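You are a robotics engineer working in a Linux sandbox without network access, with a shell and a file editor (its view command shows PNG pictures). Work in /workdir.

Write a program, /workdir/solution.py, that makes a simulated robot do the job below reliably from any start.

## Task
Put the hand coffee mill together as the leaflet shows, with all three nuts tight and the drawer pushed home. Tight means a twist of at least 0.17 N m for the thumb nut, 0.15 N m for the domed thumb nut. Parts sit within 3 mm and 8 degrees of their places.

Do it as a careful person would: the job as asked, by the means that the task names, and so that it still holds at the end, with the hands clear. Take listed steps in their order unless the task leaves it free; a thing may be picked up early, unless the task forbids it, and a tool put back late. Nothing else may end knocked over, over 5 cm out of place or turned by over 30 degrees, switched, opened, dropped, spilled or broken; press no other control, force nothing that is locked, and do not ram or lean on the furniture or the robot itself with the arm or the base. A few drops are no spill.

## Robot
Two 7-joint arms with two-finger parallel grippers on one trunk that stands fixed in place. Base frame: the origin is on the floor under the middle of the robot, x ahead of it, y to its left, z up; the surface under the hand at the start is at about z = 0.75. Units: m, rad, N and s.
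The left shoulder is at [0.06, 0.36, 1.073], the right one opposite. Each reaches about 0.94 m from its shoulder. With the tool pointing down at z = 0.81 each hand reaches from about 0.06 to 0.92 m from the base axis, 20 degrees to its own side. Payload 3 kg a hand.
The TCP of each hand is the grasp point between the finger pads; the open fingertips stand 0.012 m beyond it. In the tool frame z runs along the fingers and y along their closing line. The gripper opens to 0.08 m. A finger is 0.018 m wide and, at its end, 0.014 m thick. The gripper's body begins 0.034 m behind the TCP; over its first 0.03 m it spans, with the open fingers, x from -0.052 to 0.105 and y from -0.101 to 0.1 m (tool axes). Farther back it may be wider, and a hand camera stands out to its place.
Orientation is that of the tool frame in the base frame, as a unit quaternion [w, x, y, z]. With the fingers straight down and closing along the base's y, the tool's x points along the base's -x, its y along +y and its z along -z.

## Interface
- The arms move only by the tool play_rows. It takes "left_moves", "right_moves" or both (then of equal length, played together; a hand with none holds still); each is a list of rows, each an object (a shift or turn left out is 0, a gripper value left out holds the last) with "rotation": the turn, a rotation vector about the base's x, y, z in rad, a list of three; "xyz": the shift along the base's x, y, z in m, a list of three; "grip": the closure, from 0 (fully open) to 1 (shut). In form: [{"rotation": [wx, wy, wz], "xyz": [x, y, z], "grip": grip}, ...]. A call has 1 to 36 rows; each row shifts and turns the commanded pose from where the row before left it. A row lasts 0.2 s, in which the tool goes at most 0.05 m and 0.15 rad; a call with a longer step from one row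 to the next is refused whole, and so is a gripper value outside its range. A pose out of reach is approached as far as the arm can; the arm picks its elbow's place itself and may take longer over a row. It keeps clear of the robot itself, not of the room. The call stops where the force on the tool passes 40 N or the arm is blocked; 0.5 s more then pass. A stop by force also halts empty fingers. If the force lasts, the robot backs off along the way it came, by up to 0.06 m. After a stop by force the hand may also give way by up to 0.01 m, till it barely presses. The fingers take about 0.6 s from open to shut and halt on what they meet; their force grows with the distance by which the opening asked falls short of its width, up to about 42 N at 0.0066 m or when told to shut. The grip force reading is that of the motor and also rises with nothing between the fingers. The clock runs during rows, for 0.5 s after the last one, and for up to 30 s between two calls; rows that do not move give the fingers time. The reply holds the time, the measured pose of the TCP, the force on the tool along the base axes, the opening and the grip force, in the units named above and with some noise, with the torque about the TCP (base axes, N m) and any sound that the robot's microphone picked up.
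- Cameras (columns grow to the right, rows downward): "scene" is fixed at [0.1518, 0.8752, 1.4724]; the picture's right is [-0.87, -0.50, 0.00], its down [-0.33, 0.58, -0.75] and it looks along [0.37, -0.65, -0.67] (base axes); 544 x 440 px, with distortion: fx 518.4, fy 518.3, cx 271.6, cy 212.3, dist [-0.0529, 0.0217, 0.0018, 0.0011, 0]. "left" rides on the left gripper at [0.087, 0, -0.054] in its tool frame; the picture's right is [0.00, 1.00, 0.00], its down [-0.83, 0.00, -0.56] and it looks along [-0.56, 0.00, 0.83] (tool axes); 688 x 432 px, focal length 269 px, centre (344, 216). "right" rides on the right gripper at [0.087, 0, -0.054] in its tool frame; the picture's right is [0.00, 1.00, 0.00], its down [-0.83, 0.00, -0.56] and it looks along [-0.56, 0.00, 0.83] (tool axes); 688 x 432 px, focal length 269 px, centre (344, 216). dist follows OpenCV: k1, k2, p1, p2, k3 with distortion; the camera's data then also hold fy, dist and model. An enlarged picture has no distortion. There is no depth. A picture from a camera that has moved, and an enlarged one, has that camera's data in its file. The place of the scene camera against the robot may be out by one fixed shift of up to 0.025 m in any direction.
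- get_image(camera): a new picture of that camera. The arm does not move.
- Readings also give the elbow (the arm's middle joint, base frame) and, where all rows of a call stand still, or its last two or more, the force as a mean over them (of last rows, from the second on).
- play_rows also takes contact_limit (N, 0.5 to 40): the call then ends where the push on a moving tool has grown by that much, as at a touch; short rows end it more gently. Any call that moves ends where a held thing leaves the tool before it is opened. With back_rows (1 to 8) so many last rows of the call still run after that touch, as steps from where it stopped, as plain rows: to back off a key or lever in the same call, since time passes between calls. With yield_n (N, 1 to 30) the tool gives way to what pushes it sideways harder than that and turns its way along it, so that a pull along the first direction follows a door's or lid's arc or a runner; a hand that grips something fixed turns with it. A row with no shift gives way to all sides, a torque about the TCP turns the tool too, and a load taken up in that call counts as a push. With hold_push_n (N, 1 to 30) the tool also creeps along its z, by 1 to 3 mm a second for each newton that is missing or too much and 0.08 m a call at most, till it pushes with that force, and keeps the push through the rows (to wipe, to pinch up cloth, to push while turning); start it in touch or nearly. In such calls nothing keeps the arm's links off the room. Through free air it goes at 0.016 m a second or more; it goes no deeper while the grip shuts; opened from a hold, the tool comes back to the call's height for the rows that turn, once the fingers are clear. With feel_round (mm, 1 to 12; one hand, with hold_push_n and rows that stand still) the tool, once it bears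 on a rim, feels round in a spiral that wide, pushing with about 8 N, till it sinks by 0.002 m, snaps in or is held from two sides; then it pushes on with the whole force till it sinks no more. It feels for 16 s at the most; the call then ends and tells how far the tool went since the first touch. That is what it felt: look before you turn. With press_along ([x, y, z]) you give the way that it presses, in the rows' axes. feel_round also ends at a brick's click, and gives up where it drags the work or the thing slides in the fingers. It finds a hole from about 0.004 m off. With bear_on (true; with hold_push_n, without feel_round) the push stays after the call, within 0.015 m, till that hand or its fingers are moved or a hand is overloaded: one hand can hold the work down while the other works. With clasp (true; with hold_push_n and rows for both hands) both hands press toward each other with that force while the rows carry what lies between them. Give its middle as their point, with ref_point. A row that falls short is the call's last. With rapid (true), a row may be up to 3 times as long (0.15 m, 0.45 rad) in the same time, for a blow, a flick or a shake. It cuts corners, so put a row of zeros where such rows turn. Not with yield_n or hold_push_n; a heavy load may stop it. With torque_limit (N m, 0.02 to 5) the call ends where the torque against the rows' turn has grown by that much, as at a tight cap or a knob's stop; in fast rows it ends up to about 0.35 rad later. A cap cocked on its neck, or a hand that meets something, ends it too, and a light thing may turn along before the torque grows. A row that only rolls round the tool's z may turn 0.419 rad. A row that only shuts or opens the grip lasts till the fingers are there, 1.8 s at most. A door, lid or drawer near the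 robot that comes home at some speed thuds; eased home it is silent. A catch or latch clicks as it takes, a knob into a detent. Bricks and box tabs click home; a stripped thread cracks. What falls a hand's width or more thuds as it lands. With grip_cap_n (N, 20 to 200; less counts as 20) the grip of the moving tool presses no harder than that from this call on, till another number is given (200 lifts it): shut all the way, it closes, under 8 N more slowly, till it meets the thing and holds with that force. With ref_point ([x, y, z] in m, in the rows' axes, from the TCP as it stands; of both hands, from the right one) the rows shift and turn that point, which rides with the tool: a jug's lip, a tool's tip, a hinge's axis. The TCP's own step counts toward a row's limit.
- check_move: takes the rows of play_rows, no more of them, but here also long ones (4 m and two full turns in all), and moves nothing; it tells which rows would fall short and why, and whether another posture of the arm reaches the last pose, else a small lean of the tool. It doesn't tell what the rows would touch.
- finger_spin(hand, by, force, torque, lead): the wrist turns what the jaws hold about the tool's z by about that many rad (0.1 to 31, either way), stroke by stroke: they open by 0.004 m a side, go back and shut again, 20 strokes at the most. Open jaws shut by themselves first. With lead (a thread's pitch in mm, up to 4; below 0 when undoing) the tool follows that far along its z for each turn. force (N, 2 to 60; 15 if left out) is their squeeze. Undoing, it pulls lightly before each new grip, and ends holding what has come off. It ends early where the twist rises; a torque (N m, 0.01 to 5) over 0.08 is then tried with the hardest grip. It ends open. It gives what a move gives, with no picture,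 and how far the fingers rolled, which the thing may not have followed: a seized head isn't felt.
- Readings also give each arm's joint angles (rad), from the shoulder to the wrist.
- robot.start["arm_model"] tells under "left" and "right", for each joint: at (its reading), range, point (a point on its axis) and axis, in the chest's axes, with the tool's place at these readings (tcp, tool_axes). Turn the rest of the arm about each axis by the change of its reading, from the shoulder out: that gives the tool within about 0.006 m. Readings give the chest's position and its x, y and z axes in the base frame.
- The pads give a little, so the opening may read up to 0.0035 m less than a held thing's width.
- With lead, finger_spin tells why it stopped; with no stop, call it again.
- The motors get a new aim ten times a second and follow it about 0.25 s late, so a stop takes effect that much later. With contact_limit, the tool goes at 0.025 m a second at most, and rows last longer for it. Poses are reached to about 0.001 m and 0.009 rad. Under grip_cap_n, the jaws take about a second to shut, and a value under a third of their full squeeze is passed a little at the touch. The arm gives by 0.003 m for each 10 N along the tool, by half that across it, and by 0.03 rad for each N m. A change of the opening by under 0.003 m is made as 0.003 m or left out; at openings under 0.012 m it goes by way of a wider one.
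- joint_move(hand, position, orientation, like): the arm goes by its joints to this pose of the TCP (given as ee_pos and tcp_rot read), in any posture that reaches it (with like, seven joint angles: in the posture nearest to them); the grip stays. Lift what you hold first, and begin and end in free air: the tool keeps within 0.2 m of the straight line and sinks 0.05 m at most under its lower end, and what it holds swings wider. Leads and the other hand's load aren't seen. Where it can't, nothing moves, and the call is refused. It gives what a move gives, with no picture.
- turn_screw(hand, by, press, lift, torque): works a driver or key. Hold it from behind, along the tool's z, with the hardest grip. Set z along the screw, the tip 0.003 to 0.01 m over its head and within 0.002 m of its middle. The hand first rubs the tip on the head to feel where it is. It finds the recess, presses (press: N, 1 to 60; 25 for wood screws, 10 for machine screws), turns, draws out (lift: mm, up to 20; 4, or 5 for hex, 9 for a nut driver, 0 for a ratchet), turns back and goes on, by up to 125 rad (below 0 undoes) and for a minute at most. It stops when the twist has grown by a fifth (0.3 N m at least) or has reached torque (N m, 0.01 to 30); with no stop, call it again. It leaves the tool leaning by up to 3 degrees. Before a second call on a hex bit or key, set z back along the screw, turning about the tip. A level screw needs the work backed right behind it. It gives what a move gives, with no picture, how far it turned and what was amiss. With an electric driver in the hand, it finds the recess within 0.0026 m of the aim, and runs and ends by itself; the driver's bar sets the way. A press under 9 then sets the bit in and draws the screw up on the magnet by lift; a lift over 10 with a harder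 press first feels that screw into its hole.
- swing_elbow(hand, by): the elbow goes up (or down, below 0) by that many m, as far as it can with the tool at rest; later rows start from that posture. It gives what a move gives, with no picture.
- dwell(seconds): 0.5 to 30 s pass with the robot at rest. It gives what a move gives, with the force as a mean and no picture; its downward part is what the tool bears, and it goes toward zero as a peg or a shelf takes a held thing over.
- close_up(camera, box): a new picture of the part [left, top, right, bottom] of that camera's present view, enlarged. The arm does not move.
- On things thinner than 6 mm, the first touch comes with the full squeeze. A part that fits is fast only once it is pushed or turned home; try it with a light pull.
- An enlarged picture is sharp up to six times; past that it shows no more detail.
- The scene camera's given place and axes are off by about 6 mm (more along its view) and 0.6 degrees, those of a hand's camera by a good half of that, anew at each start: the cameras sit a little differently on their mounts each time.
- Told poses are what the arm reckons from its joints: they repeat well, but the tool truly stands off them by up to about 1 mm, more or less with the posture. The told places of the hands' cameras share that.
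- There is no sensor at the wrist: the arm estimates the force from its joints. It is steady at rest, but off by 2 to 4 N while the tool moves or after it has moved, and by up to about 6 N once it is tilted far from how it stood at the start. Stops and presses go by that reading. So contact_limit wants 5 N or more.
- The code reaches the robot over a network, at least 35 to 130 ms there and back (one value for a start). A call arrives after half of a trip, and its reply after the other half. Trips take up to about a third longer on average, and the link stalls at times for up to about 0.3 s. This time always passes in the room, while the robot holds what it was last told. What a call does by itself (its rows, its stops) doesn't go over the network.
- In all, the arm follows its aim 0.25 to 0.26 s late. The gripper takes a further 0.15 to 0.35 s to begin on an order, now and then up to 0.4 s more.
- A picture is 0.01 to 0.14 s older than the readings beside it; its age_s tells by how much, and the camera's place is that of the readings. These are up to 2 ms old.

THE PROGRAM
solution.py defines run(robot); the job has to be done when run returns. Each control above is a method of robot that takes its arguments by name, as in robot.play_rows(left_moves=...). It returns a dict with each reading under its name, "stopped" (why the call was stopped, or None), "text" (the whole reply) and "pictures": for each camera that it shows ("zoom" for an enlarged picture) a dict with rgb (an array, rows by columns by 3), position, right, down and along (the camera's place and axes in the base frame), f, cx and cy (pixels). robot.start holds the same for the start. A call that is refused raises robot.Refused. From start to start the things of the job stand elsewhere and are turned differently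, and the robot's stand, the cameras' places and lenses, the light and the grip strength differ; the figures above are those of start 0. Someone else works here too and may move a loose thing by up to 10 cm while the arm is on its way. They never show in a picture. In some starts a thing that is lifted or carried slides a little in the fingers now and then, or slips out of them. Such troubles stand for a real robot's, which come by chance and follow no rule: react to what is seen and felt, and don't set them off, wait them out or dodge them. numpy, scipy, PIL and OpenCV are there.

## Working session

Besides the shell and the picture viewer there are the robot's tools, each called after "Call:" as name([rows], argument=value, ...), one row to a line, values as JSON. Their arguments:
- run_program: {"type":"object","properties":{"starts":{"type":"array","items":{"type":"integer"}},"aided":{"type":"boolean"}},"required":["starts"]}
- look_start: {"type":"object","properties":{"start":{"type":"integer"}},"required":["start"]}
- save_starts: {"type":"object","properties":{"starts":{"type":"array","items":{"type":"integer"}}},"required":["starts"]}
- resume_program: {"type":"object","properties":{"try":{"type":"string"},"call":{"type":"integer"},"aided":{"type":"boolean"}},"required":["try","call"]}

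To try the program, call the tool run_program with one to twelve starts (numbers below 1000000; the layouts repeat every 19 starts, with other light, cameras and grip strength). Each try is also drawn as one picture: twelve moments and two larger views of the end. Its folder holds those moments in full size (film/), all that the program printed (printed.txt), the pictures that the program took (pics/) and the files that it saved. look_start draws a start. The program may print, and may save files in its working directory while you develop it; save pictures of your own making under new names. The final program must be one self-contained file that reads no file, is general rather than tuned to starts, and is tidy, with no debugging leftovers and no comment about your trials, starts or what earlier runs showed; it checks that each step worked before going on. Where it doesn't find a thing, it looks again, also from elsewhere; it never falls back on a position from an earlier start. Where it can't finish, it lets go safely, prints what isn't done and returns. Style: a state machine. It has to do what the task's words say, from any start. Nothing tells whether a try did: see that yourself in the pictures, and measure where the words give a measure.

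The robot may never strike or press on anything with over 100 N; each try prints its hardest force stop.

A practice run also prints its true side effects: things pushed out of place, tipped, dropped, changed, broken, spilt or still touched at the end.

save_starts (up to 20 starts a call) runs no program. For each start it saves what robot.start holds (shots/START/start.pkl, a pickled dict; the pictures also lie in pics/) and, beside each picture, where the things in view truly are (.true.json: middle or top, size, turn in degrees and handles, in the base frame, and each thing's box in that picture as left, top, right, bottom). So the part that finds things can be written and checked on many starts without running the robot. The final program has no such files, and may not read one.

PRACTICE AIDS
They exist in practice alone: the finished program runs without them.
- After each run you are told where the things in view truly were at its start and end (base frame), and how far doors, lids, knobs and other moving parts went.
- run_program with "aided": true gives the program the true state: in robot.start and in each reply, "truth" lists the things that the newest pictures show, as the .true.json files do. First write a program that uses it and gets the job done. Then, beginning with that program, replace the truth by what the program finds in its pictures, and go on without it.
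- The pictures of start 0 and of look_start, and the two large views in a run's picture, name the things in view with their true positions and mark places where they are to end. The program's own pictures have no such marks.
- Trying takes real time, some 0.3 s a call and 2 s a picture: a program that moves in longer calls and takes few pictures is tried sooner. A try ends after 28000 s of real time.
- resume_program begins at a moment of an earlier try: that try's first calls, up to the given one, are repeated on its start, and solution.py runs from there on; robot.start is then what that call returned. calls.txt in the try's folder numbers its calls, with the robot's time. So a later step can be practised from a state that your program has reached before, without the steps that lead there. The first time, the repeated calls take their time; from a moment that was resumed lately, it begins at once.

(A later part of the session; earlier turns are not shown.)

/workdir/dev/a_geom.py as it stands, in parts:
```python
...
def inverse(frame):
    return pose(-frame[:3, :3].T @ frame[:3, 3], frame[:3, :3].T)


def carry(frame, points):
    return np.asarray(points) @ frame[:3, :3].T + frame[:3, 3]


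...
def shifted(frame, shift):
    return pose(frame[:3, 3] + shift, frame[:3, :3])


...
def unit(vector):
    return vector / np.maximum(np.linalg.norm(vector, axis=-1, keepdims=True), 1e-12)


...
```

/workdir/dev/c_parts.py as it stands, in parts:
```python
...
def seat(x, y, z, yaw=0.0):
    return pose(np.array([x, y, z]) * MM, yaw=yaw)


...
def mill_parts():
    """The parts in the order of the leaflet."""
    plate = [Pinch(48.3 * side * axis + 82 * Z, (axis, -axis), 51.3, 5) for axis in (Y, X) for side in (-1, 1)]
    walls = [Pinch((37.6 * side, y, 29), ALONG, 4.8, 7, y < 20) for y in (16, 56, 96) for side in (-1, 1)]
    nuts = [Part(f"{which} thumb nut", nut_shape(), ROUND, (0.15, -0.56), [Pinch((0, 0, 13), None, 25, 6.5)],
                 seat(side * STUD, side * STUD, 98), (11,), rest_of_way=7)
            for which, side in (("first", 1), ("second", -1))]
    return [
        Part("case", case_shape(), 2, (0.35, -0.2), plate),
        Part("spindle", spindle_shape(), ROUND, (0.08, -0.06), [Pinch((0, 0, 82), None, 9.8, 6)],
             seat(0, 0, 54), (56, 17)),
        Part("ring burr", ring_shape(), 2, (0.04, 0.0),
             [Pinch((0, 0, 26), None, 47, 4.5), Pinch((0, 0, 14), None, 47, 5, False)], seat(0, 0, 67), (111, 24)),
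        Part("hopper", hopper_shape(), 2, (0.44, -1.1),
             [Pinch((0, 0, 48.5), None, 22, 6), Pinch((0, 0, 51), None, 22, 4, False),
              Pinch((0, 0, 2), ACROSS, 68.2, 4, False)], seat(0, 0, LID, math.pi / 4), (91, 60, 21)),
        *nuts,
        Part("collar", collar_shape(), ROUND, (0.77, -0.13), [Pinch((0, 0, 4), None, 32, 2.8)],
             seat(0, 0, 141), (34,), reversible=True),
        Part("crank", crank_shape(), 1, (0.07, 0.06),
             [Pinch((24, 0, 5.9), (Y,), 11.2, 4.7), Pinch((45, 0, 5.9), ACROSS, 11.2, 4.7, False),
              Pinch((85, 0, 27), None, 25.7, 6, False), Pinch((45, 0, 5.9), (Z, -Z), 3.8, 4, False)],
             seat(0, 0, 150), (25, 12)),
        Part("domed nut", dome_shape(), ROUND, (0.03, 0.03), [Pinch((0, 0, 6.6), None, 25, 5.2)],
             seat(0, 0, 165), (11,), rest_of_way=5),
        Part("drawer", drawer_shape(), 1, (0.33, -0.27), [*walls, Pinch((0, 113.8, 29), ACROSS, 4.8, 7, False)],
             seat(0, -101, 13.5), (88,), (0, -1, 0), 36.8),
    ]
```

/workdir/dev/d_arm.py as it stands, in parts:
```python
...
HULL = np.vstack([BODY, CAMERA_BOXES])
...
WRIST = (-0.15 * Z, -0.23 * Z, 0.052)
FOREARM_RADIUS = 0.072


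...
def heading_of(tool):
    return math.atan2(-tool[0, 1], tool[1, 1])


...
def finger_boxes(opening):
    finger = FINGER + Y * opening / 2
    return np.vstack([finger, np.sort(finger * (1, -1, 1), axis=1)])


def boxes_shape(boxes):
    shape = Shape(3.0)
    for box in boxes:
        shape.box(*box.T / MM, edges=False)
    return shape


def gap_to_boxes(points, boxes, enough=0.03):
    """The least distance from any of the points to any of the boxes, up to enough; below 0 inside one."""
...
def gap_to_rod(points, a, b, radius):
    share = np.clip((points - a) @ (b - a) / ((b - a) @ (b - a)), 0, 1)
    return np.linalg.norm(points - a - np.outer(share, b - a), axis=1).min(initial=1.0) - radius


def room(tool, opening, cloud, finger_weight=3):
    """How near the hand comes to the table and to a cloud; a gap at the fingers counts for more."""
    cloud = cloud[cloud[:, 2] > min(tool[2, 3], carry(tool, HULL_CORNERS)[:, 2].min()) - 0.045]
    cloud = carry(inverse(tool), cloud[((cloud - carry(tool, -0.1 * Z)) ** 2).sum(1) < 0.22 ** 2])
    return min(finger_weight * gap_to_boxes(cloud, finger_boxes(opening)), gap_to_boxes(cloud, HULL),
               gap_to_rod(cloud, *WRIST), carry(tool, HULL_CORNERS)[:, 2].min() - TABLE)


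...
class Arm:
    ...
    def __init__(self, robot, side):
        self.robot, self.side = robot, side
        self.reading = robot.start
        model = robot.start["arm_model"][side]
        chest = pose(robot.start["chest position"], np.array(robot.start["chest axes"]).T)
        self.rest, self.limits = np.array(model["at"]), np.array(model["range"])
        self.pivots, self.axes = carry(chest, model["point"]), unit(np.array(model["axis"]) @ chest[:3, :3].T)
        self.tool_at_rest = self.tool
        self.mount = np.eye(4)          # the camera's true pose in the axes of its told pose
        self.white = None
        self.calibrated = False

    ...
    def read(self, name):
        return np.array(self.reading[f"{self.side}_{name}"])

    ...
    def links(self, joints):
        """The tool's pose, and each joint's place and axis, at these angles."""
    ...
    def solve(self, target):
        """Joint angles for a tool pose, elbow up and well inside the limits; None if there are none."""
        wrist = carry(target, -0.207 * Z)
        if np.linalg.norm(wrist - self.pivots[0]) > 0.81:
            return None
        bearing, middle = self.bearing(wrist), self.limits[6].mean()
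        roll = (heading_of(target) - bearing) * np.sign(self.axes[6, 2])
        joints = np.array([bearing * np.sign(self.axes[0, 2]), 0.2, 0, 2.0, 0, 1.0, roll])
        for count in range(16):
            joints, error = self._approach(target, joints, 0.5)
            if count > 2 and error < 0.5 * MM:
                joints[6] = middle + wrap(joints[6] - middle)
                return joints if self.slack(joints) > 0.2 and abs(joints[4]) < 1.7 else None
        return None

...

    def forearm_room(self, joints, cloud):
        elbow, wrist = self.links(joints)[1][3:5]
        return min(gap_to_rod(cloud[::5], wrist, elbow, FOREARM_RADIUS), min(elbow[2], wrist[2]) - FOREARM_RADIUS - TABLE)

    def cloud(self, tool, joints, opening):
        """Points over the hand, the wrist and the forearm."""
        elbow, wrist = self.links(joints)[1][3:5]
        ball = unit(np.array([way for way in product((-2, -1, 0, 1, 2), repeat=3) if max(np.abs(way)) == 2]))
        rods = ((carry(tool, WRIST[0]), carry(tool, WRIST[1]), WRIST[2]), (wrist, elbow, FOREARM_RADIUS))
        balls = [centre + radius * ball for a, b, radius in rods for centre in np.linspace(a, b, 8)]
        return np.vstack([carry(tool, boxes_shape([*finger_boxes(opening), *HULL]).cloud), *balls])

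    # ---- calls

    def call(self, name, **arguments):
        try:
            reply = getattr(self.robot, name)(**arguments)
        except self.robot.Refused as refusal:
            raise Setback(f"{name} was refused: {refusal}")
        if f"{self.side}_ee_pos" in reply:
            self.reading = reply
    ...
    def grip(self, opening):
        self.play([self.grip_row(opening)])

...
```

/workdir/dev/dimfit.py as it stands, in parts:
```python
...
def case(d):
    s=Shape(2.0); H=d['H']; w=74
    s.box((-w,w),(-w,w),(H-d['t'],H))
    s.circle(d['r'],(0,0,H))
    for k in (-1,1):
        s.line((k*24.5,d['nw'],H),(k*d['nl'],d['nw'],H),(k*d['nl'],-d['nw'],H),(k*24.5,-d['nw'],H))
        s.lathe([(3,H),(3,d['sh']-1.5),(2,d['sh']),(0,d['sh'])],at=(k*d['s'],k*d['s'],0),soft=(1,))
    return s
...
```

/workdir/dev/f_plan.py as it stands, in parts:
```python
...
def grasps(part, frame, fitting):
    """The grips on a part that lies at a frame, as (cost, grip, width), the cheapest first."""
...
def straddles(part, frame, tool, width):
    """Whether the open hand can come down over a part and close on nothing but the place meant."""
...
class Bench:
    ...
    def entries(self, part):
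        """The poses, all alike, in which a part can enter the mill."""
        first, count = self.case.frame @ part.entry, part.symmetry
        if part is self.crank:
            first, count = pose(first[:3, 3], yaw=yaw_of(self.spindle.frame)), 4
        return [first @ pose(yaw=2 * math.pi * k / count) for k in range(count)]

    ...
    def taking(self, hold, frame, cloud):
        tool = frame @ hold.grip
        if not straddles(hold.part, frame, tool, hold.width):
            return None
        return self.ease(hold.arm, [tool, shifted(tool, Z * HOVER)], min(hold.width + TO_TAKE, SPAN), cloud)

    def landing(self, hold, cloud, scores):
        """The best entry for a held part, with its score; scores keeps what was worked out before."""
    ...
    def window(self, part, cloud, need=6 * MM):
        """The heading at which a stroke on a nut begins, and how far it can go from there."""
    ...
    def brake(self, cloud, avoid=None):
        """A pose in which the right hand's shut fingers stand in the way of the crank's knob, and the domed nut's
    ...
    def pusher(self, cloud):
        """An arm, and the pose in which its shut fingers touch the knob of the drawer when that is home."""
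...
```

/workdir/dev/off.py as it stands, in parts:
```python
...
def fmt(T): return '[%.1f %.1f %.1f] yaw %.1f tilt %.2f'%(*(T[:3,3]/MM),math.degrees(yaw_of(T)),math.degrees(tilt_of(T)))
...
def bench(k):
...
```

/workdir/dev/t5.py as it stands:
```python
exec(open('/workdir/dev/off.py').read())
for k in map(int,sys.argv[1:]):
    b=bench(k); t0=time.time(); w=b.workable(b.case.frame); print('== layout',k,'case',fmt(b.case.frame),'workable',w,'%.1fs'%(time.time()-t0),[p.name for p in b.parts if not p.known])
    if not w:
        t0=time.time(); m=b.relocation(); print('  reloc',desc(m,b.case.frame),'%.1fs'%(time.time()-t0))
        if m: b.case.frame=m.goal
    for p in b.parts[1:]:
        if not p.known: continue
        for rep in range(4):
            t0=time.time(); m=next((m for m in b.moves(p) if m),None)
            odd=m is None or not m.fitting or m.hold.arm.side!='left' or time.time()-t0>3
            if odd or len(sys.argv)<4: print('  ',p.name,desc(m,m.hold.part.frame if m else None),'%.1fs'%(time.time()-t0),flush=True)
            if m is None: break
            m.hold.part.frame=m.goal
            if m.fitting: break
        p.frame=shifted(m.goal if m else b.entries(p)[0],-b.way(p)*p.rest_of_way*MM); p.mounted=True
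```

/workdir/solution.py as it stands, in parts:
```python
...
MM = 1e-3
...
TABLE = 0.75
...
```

View /workdir/m1.png

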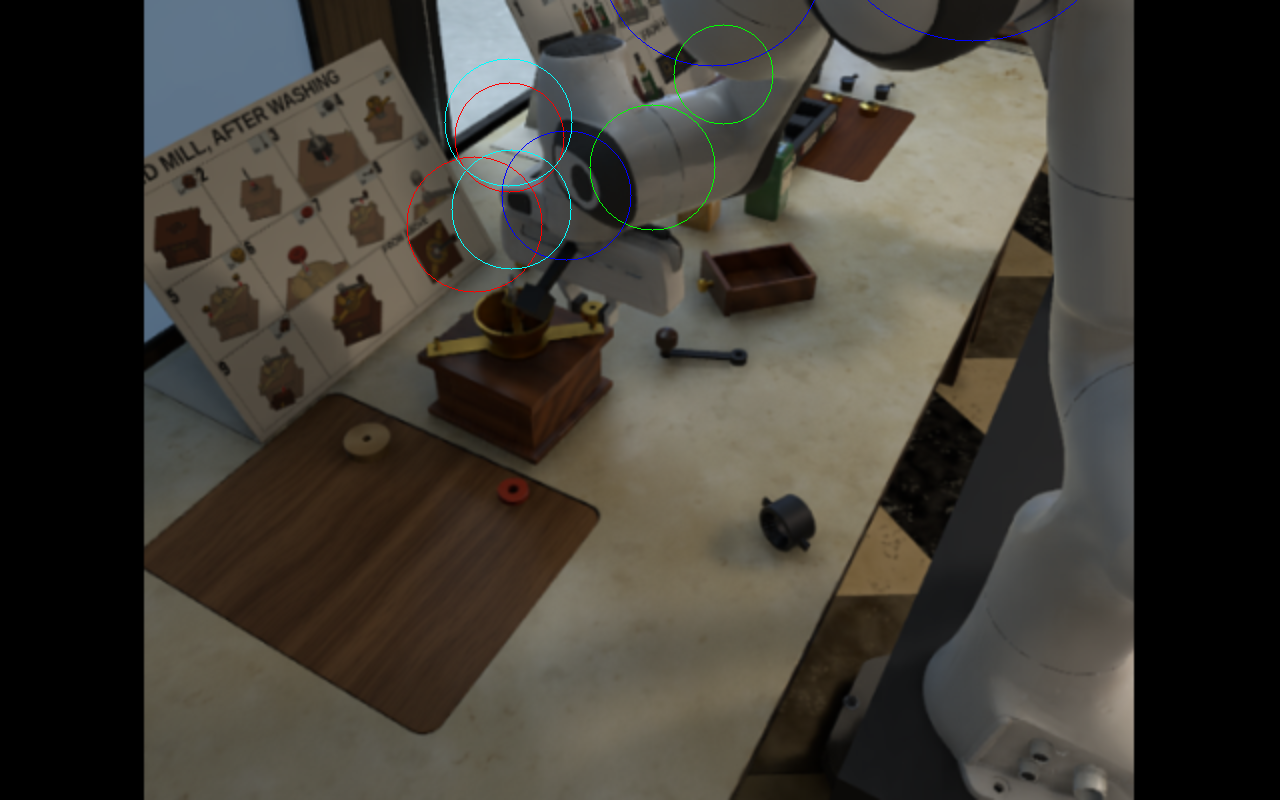

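```bash
cd /workdir && python3 - <<'E'
s=open('dev/d_arm.py').read()
s=s.replace("FOREARM_RADIUS = 0.072\n","")
old=s[s.index("    def forearm_room"):s.index("    # ---- calls")]
new='''    def forearm(self, joints):
        """The forearm as rods (one end, other end, radius); it meets the wrist from one side."""
        _, pivots, axes = self.links(joints)
        wrist, back, side = pivots[4], axes[4], -axes[5]
        return [(wrist, wrist + 0.08 * side, 0.052), (wrist + 0.085 * side, wrist + 0.06 * side + 0.2 * back, 0.042),
                (wrist + 0.23 * back, pivots[3], 0.066)]

    def forearm_room(self, joints, cloud):
        cloud = cloud[cloud[:, 2] > TABLE + 0.04][::3]
        return min(min(gap_to_rod(cloud, a, b, radius), min(a[2], b[2]) - radius - TABLE - 0.04)
                   for a, b, radius in self.forearm(joints))

    def cloud(self, tool, joints, opening):
        """Points over the hand, the wrist and the forearm."""
        ball = unit(np.array([way for way in product((-2, -1, 0, 1, 2), repeat=3) if max(np.abs(way)) == 2]))
        rods = [(carry(tool, WRIST[0]), carry(tool, WRIST[1]), WRIST[2]), *self.forearm(joints)]
        balls = [centre + radius * ball for a, b, radius in rods for centre in np.linspace(a, b, 5)]
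        return np.vstack([carry(tool, boxes_shape([*finger_boxes(opening), *HULL]).cloud), *balls])

'''
s=s.replace(old,new); open('dev/d_arm.py','w').write(s)
E
cat > /tmp/p.py <<'E'
exec(open('/workdir/dev/off.py').read())
b=bench(0); print(b.right.axes.round(2))
for p in b.parts[1:-1]: p.frame=shifted(b.entries(p)[0],-b.way(p)*p.rest_of_way*MM); p.mounted=True
p=b.drawer; cl=b.cloud(p)
for c,g,w in grasps(p,p.frame,True):
  for arm in (b.left,b.right):
    h=Hold(arm,p,g,w); t=p.frame@g; e=b.entries(p)[0]@g
    print(arm.side,(g[:3,3]/MM).round(),round(heading_of(g),1),round(math.atan2(g[2,0],-g[2,2]),2),straddles(p,p.frame,t,w),round(room(t,.018,cl)/MM),b.taking(h,p.frame,cl),'|',round(room(e,.014,cl)/MM),b.landing(h,cl,{})[0])
E
python3 /tmp/p.py
```

```text
[[ 0.    0.    1.  ]
 [-0.49  0.87  0.  ]
 [ 0.14  0.08  0.99]
 [-0.57  0.82  0.01]
 [ 0.78  0.55 -0.3 ]
 [-0.57  0.82  0.  ]
 [-0.   -0.   -1.  ]]
left [-38.  16.  34.] -1.6 0.0 True -3 None | -11 None
right [-38.  16.  34.] -1.6 0.0 True -3 None | -11 None
left [-38.  16.  34.] 1.6 0.0 True -3 None | -13 None
right [-38.  16.  34.] 1.6 0.0 True -3 None | -13 None
left [38. 16. 34.] -1.6 0.0 True 30 0.02044715979811221 | -11 None
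right [38. 16. 34.] -1.6 0.0 True 30 None | -11 None
left [38. 16. 34.] 1.6 0.0 True 30 0.020999999999999998 | -7 None
right [38. 16. 34.] 1.6 0.0 True 30 None | -7 None
left [-38.  16.  36.] -1.6 0.3 True 4 0.010455481847664833 | -15 None
right [-38.  16.  36.] -1.6 0.3 True 4 None | -15 None
left [-38.  16.  36.] -1.6 -0.3 True -3 None | -17 None
right [-38.  16.  36.] -1.6 -0.3 True -3 None | -17 None
left [-38.  16.  36.] 1.6 0.3 True -3 None | -17 None
right [-38.  16.  36.] 1.6 0.3 True -3 None | -17 None
left [-38.  16.  36.] 1.6 -0.3 True 4 0.01045548184766473 | -7 None
right [-38.  16.  36.] 1.6 -0.3 True 4 None | -7 None
left [38. 16. 36.] -1.6 0.3 True 30 0.020999999999999998 | -15 None
right [38. 16. 36.] -1.6 0.3 True 30 None | -15 None
left [38. 16. 36.] -1.6 -0.3 True 30 None | -17 None
right [38. 16. 36.] -1.6 -0.3 True 30 None | -17 None
left [38. 16. 36.] 1.6 0.3 True 30 0.020999999999999998 | -17 None
right [38. 16. 36.] 1.6 0.3 True 30 None | -17 None
left [38. 16. 36.] 1.6 -0.3 True 30 0.020999999999999998 | 1 None
right [38. 16. 36.] 1.6 -0.3 True 30 None | 1 None
left [-38.  16.  36.] -1.6 0.55 False 14 None | -3 None
right [-38.  16.  36.] -1.6 0.55 False 14 None | -3 None
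left [-38.  16.  36.] 1.6 0.55 True -3 None | -31 None
right [-38.  16.  36.] 1.6 0.55 True -3 None | -31 None
left [38. 16. 36.] -1.6 0.55 False 30 None | -3 None
right [38. 16. 36.] -1.6 0.55 False 30 None | -3 None
left [38. 16. 36.] 1.6 0.55 True 30 0.020999999999999998 | -32 None
right [38. 16. 36.] 1.6 0.55 True 30 None | -32 None
left [-38.  16.  36.] -1.6 0.8 False 21 None | 15 0.020999999999999998
right [-38.  16.  36.] -1.6 0.8 False 21 None | 15 None
left [-38.  16.  36.] 1.6 0.8 False 0 None | -31 None
right [-38.  16.  36.] 1.6 0.8 False 0 None | -31 None
left [38. 16. 36.] -1.6 0.8 False 30 None | 16 0.020999999999999998
right [38. 16. 36.] -1.6 0.8 False 30 None | 16 None
left [38. 16. 36.] 1.6 0.8 False 30 None | -35 None
right [38. 16. 36.] 1.6 0.8 False 30 None | -35 None
```

```bash
cd /workdir && python3 - <<'E'
s=open('dev/d_arm.py').read()
s=s.replace("wrist, back, side = pivots[4], axes[4], -axes[5]","wrist, back, side = pivots[4], -self.handed * axes[4], self.handed * axes[5]")
s=s.replace("        self.tool_at_rest = self.tool\n","        self.handed = np.sign(self.axes[0, 2])      # the two arms are mirror images\n        self.tool_at_rest = self.tool\n")
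s=s.replace("""        roll = (heading_of(target) - bearing) * np.sign(self.axes[6, 2])
        joints = np.array([bearing * np.sign(self.axes[0, 2]), 0.2, 0, 2.0, 0, 1.0, roll])""","""        joints = np.array([self.handed * bearing, 0.2, 0, 2.0, 0, 1.0, self.handed * (bearing - heading_of(target))])""")
open('dev/d_arm.py','w').write(s)
E
cat > /tmp/p.py <<'E'
exec(open('/workdir/dev/off.py').read())
b=bench(0)
for p in b.parts[1:-1]: p.frame=shifted(b.entries(p)[0],-b.way(p)*p.rest_of_way*MM); p.mounted=True
p=b.drawer
for c,g,w in grasps(p,p.frame,True):
  if straddles(p,p.frame,p.frame@g,w):
    print((g[:3,3]/MM).round(),round(heading_of(g),1),round(math.atan2(g[2,0],-g[2,2]),2),end=' ')
    for y in (-101,-108,-114,-120):
        e=b.case.frame@seat(0,y,13.5)@g
        print(y,min((round(room(e,.014,q.cloud)/MM),q.name[:5]) for q in b.parts[:-1]),end=' ')
    print()
E
python3 /tmp/p.py
```

```text
[-38.  16.  34.] -1.6 0.0 -101 (-11, 'hoppe') -108 (-11, 'hoppe') -114 (-11, 'hoppe') -120 (-10, 'hoppe') 
[-38.  16.  34.] 1.6 0.0 -101 (-13, 'secon') -108 (-15, 'secon') -114 (-15, 'secon') -120 (-13, 'secon') 
[38. 16. 34.] -1.6 0.0 -101 (-11, 'hoppe') -108 (-11, 'hoppe') -114 (-11, 'hoppe') -120 (-10, 'hoppe') 
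[38. 16. 34.] 1.6 0.0 -101 (-7, 'hoppe') -108 (-4, 'case') -114 (-2, 'secon') -120 (1, 'secon') 
[-38.  16.  36.] -1.6 0.3 -101 (-15, 'hoppe') -108 (-13, 'hoppe') -114 (-11, 'hoppe') -120 (-9, 'hoppe') 
[-38.  16.  36.] -1.6 -0.3 -101 (-17, 'case') -108 (-15, 'case') -114 (-15, 'case') -120 (-15, 'case') 
[-38.  16.  36.] 1.6 0.3 -101 (-17, 'case') -108 (-12, 'hoppe') -114 (-11, 'hoppe') -120 (-14, 'secon') 
[-38.  16.  36.] 1.6 -0.3 -101 (-7, 'secon') -108 (-5, 'secon') -114 (-4, 'secon') -120 (-1, 'secon') 
[38. 16. 36.] -1.6 0.3 -101 (-15, 'hoppe') -108 (-13, 'hoppe') -114 (-11, 'hoppe') -120 (-9, 'hoppe') 
[38. 16. 36.] -1.6 -0.3 -101 (-17, 'case') -108 (-15, 'case') -114 (-15, 'case') -120 (-15, 'case') 
[38. 16. 36.] 1.6 0.3 -101 (-17, 'case') -108 (-10, 'hoppe') -114 (-9, 'case') -120 (-9, 'secon') 
[38. 16. 36.] 1.6 -0.3 -101 (1, 'case') -108 (7, 'case') -114 (13, 'case') -120 (18, 'case') 
[-38.  16.  36.] 1.6 0.55 -101 (-31, 'hoppe') -108 (-29, 'hoppe') -114 (-24, 'hoppe') -120 (-19, 'domed') 
[38. 16. 36.] 1.6 0.55 -101 (-32, 'crank') -108 (-30, 'crank') -114 (-28, 'crank') -120 (-24, 'crank') 
```

```bash
cd /workdir && sed -i 's/^LEANS = .*/LEANS = (0, 0.3, -0.3, 0.55, -0.5, 0.8)/' dev/f_plan.py && sed -i 's/for y in (16, 56, 96)/for y in (19, 56, 96)/' dev/c_parts.py && python3 /tmp/p.py | grep -- '-0\.[35]'
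```

```text
[-38.  19.  36.] -1.6 -0.3 -101 (-19, 'case') -108 (-15, 'case') -114 (-15, 'case') -120 (-15, 'case') 
[-38.  19.  36.] 1.6 -0.3 -101 (-8, 'secon') -108 (-6, 'secon') -114 (-4, 'secon') -120 (-3, 'secon') 
[38. 19. 36.] -1.6 -0.3 -101 (-19, 'case') -108 (-15, 'case') -114 (-15, 'case') -120 (-15, 'case') 
[38. 19. 36.] 1.6 -0.3 -101 (-2, 'hoppe') -108 (4, 'case') -114 (10, 'case') -120 (16, 'case') 
[-38.  19.  36.] 1.6 -0.5 -101 (-1, 'secon') -108 (2, 'secon') -114 (5, 'secon') -120 (9, 'secon') 
[38. 19. 36.] 1.6 -0.5 -101 (5, 'hoppe') -108 (12, 'hoppe') -114 (18, 'case') -120 (24, 'case') 
```

```bash
cd /workdir && sed -i 's/for y in (19, 56, 96)/for y in (18, 56, 96)/; s/seat(0, -101, 13.5), (88,), (0, -1, 0), 36.8/seat(0, -111, 13.5), (78,), (0, -1, 0), 46.8/' dev/c_parts.py && python3 /tmp/p.py | grep -- '-0\.[35]'; export OMP_NUM_THREADS=1; (timeout 550 python3 dev/t5.py 0 1 2 3 4 5 6 7 8 9 > /tmp/a.txt &  timeout 550 python3 dev/t5.py 10 11 12 13 14 15 16 17 18 > /tmp/b.txt; wait); cat /tmp/a.txt /tmp/b.txt
```

```text
[-38.  18.  36.] -1.6 -0.3 -101 (-19, 'case') -108 (-15, 'case') -114 (-15, 'case') -120 (-15, 'case') 
[-38.  18.  36.] 1.6 -0.3 -101 (-8, 'secon') -108 (-6, 'secon') -114 (-4, 'secon') -120 (-2, 'secon') 
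[38. 18. 36.] -1.6 -0.3 -101 (-19, 'case') -108 (-15, 'case') -114 (-15, 'case') -120 (-15, 'case') 
[38. 18. 36.] 1.6 -0.3 -101 (-1, 'hoppe') -108 (5, 'case') -114 (11, 'case') -120 (17, 'case') 
[-38.  18.  36.] 1.6 -0.5 -101 (0, 'secon') -108 (3, 'secon') -114 (6, 'secon') -120 (10, 'secon') 
[38. 18. 36.] 1.6 -0.5 -101 (6, 'hoppe') -108 (13, 'case') -114 (19, 'case') -120 (25, 'case') 
== layout 0 case [622.0 269.0 750.0] yaw -2.0 tilt 0.00 workable True 0.4s []
   domed nut None 3.1s
   drawer r drawer h-2.3>1.5 lean -0.50 fit 2.7s
== layout 1 case [762.0 296.0 750.0] yaw -173.0 tilt 0.00 workable False 0.0s []
  reloc l case h-3.0>-2.8 lean 0.00 to [732.0 296.0 750.0] yaw -158.0 tilt 0.00 0.9s
   ring burr l second h-0.5>-0.5 lean 0.00 to [460.0 600.0 750.0] yaw 60.0 tilt 0.00 8.8s
   ring burr l first  h-0.6>-0.6 lean 0.00 to [500.0 260.0 750.0] yaw 117.0 tilt 0.00 9.0s
   ring burr l first  h0.5>0.5 lean 0.00 to [380.0 -100.0 750.0] yaw 117.0 tilt 0.00 8.8s
   ring burr None 8.4s
== layout 2 case [657.0 207.0 750.0] yaw -170.0 tilt 0.00 workable True 0.2s []
   ring burr l ring b h-1.3>-1.3 lean 0.00 to [500.0 460.0 750.0] yaw 15.0 tilt 0.00 6.2s
   drawer None 1.4s
== layout 3 case [664.0 262.0 750.0] yaw -85.0 tilt 0.00 workable False 0.1s []
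  reloc l case h-1.5>-1.0 lean 0.00 to [664.0 262.0 750.0] yaw -55.0 tilt 0.00 1.6s
   ring burr l ring b h-1.1>-2.1 lean -0.30 to [400.0 340.0 750.0] yaw -61.0 tilt 0.00 1.7s
   drawer l drawer h-1.6>-2.6 lean 0.00 to [460.9 38.3 750.0] yaw -61.0 tilt 0.00 2.1s
== layout 4 case [695.0 293.0 750.0] yaw 57.0 tilt 0.00 workable False 0.0s []
  reloc l case h1.0>-0.1 lean 0.00 to [695.0 293.0 750.0] yaw -3.0 tilt 0.00 1.3s
   ring burr l ring b h0.9>0.9 lean 0.00 to [620.0 560.0 750.0] yaw -161.0 tilt 0.00 5.5s
   drawer r drawer h-2.5>1.5 lean -0.50 fit 3.6s
== layout 5 case [617.0 328.0 750.0] yaw 152.0 tilt 0.00 workable False 0.0s []
  reloc l case h-0.5>0.0 lean 0.00 to [587.0 328.0 750.0] yaw -178.0 tilt 0.00 1.1s
== layout 6 case [637.0 263.0 750.0] yaw 174.0 tilt 0.00 workable False 0.0s []
  reloc l case h3.0>-3.0 lean 0.00 to [637.0 263.0 750.0] yaw -171.0 tilt 0.00 1.4s
   drawer l drawer h-2.6>-1.0 lean 0.00 to [404.3 122.5 750.0] yaw 33.0 tilt 0.00 1.7s
== layout 10 case [477.0 320.0 750.0] yaw 66.0 tilt 0.00 workable False 0.2s []
  reloc l case h1.2>0.6 lean 0.00 to [477.0 320.0 750.0] yaw 36.0 tilt 0.00 2.3s
   drawer r drawer h0.2>2.2 lean -0.50 fit 2.8s
== layout 11 case [501.0 200.0 750.0] yaw -36.0 tilt 0.00 workable True 0.3s []
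   drawer r drawer h1.1>0.9 lean -0.50 fit 3.1s
== layout 12 case [674.0 265.0 750.0] yaw -91.0 tilt 0.00 workable False 0.1s []
  reloc l case h-1.6>-0.0 lean 0.00 to [674.0 265.0 750.0] yaw -1.0 tilt 0.00 2.3s
   ring burr l ring b h-0.4>0.6 lean 0.00 to [480.0 280.0 750.0] yaw 110.0 tilt 0.00 2.1s
   drawer r drawer h2.8>2.8 lean 0.00 to [538.0 35.3 750.0] yaw -110.0 tilt 0.00 4.3s
   drawer r drawer h-0.3>1.6 lean -0.50 fit 3.5s
== layout 13 case [662.0 209.0 750.0] yaw -88.0 tilt 0.00 workable False 0.1s []
  reloc l case h-1.5>-1.3 lean 0.00 to [662.0 209.0 750.0] yaw -73.0 tilt 0.00 1.3s
   ring burr l collar h-0.7>-1.7 lean -0.30 to [380.0 420.0 750.0] yaw -8.0 tilt 0.00 9.0s
   ring burr l ring b h0.7>0.7 lean 0.00 to [400.0 220.0 750.0] yaw 159.0 tilt 0.00 2.3s
   domed nut r domed  h-0.1>0.8 lean -0.30 fit 1.8s
== layout 14 case [663.0 360.0 750.0] yaw -90.0 tilt 0.00 workable False 0.0s []
  reloc l case h-1.6>-1.0 lean 0.00 to [663.0 360.0 750.0] yaw -60.0 tilt 0.00 1.3s
   crank l crank h-1.6>-1.0 lean 0.55 to [442.3 411.3 750.0] yaw -165.0 tilt 0.00 1.2s
== layout 15 case [500.0 75.0 750.0] yaw 10.0 tilt 0.00 workable True 0.3s []
   drawer r drawer h2.0>-2.7 lean 0.00 to [499.2 301.8 750.0] yaw -66.0 tilt 0.00 2.1s
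   drawer r drawer h0.4>1.7 lean -0.50 fit 3.2sTraceback (most recent call last):
  File "/workdir/dev/t5.py", line 3, in <module>
    b=bench(k); t0=time.time(); w=b.workable(b.case.frame); print('== layout',k,'case',fmt(b.case.frame),'workable',w,'%.1fs'%(time.time()-t0),[p.name for p in b.parts if not p.known])
  File "<string>", line 13, in bench
IndexError: pop from empty list
Traceback (most recent call last):
  File "/workdir/dev/t5.py", line 3, in <module>
    b=bench(k); t0=time.time(); w=b.workable(b.case.frame); print('== layout',k,'case',fmt(b.case.frame),'workable',w,'%.1fs'%(time.time()-t0),[p.name for p in b.parts if not p.known])
  File "<string>", line 13, in bench
IndexError: pop from empty list
```

```bash
cd /workdir && sed -i 's/p=nuts.pop(0) if n==.nut. else getattr(b,n); p.frame=tp(t); p.known=True/p=(nuts.pop(0) if nuts else b.case) if n=="nut" else getattr(b,n)\n            if not p.known: p.frame=tp(t); p.known=True/' dev/off.py && cat > /tmp/p.py <<'E'
exec(open('/workdir/dev/off.py').read())
for k in range(19):
    self=bench(k); frame=self.case.frame
    lane = np.array([[(-48, -220, 5), (48, -64, 60)]]) * MM
    mill = [carry(frame @ part.entry, part.shape.cloud) for part in (self.spindle, self.hopper)]
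    cloud = np.vstack([self.fixed[np.linalg.norm(self.fixed - frame[:3, 3], axis=1) < 0.5],carry(frame, self.case.shape.cloud), *mill])
    holds = [Hold(arm, self.drawer, grip, width) for arm in (self.left, self.right) for _, grip, width in grasps(self.drawer, np.eye(4), True) if straddles(self.drawer,np.eye(4),grip,width)]
    p=self.pusher(cloud); br=self.brake(cloud)
    print(k,fmt(frame),'lane %d'%(gap_to_boxes(carry(inverse(frame), self.fixed), lane)/MM),'push',p and p[0].side,'land',[(h.arm.side[0],round(h.grip[0,3]*1000),round(math.atan2(h.grip[2,0],-h.grip[2,2]),1)) for h in holds if self.landing(h,cloud,{})[0]],'win',[round(self.window(n,cloud)[1],2) for n in self.nuts],'brake',br and round(br[3],2))
E
python3 /tmp/p.py
```

```text
0 [622.0 269.0 750.0] yaw -2.0 tilt 0.00 lane 30 push left land [('r', 38, -0.3), ('r', -38, -0.5), ('r', 38, -0.5)] win [1.8, 1.65] brake 0.9
1 [762.0 296.0 750.0] yaw -173.0 tilt 0.00 lane -10 push left land [('l', 38, -0.3), ('l', -38, -0.5), ('l', 38, -0.5)] win [1.65, 1.8] brake 1.2
2 [657.0 207.0 750.0] yaw -170.0 tilt 0.00 lane 27 push left land [('l', 38, -0.3), ('l', -38, -0.5), ('l', 38, -0.5)] win [1.35, 1.65] brake 0.9
3 [664.0 262.0 750.0] yaw -85.0 tilt 0.00 lane 30 push right land [('l', 38, -0.3), ('r', 38, -0.3), ('r', -38, -0.5), ('r', 38, -0.5)] win [0.6, 1.8] brake 0.9
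4 [695.0 293.0 750.0] yaw 57.0 tilt 0.00 lane -26 push None land [] win [1.8, 0.75] brake 1.2
5 [617.0 328.0 750.0] yaw 152.0 tilt 0.00 lane -10 push left land [('l', 38, -0.3), ('l', 38, -0.5)] win [1.8, 1.5] brake 0.9
6 [637.0 263.0 750.0] yaw 174.0 tilt 0.00 lane -2 push left land [('l', 38, -0.3), ('l', -38, -0.5), ('l', 38, -0.5)] win [1.65, 1.65] brake 1.05
7 [664.0 305.0 750.0] yaw -91.0 tilt 0.00 lane 30 push right land [('l', 38, -0.3), ('r', 38, -0.3), ('r', 38, -0.5)] win [0.45, 1.65] brake 1.05
8 [653.0 280.0 750.0] yaw -175.0 tilt 0.00 lane -10 push left land [('l', 38, -0.3), ('l', -38, -0.5), ('l', 38, -0.5)] win [1.5, 1.8] brake 1.05
9 [723.0 198.0 750.0] yaw 180.0 tilt 0.00 lane -10 push left land [('l', 38, -0.3), ('l', -38, -0.5), ('l', 38, -0.5)] win [1.65, 1.8] brake 0.9
10 [477.0 320.0 750.0] yaw 66.0 tilt 0.00 lane 30 push left land [('l', 38, -0.3), ('l', -38, -0.5), ('l', 38, -0.5)] win [1.8, 0.45] brake 0.9
11 [501.0 200.0 750.0] yaw -36.0 tilt 0.00 lane 30 push left land [('r', 38, -0.3), ('r', -38, -0.5), ('r', 38, -0.5)] win [1.5, 1.8] brake 1.05
12 [674.0 265.0 750.0] yaw -91.0 tilt 0.00 lane 30 push right land [('l', 38, -0.3), ('r', 38, -0.3), ('r', -38, -0.5), ('r', 38, -0.5)] win [0.45, 1.65] brake 0.9
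13 [662.0 209.0 750.0] yaw -88.0 tilt 0.00 lane 30 push right land [('l', 38, -0.3), ('r', 38, -0.3), ('r', -38, -0.5), ('r', 38, -0.5)] win [0.75, 1.8] brake 0.9
14 [663.0 360.0 750.0] yaw -90.0 tilt 0.00 lane 30 push None land [('l', 38, -0.3)] win [0.45, 1.8] brake 1.05
15 [500.0 75.0 750.0] yaw 10.0 tilt 0.00 lane 30 push right land [('r', -38, -0.5)] win [1.65, 0.9] brake 1.05
16 [653.0 303.0 750.0] yaw 76.0 tilt 0.00 lane -26 push None land [] win [1.8, 0.45] brake 0.9
17 [660.0 402.0 750.0] yaw -85.0 tilt 0.00 lane 30 push None land [('l', 38, -0.3)] win [0.45, 1.8] brake 1.2
18 [696.0 193.0 750.0] yaw 180.0 tilt 0.00 lane 4 push left land [('l', 38, -0.3), ('l', -38, -0.5), ('l', 38, -0.5)] win [1.65, 1.8] brake 0.9
```

```bash
cd /workdir && python3 dev/lay.py
```

```text
(no output)
```

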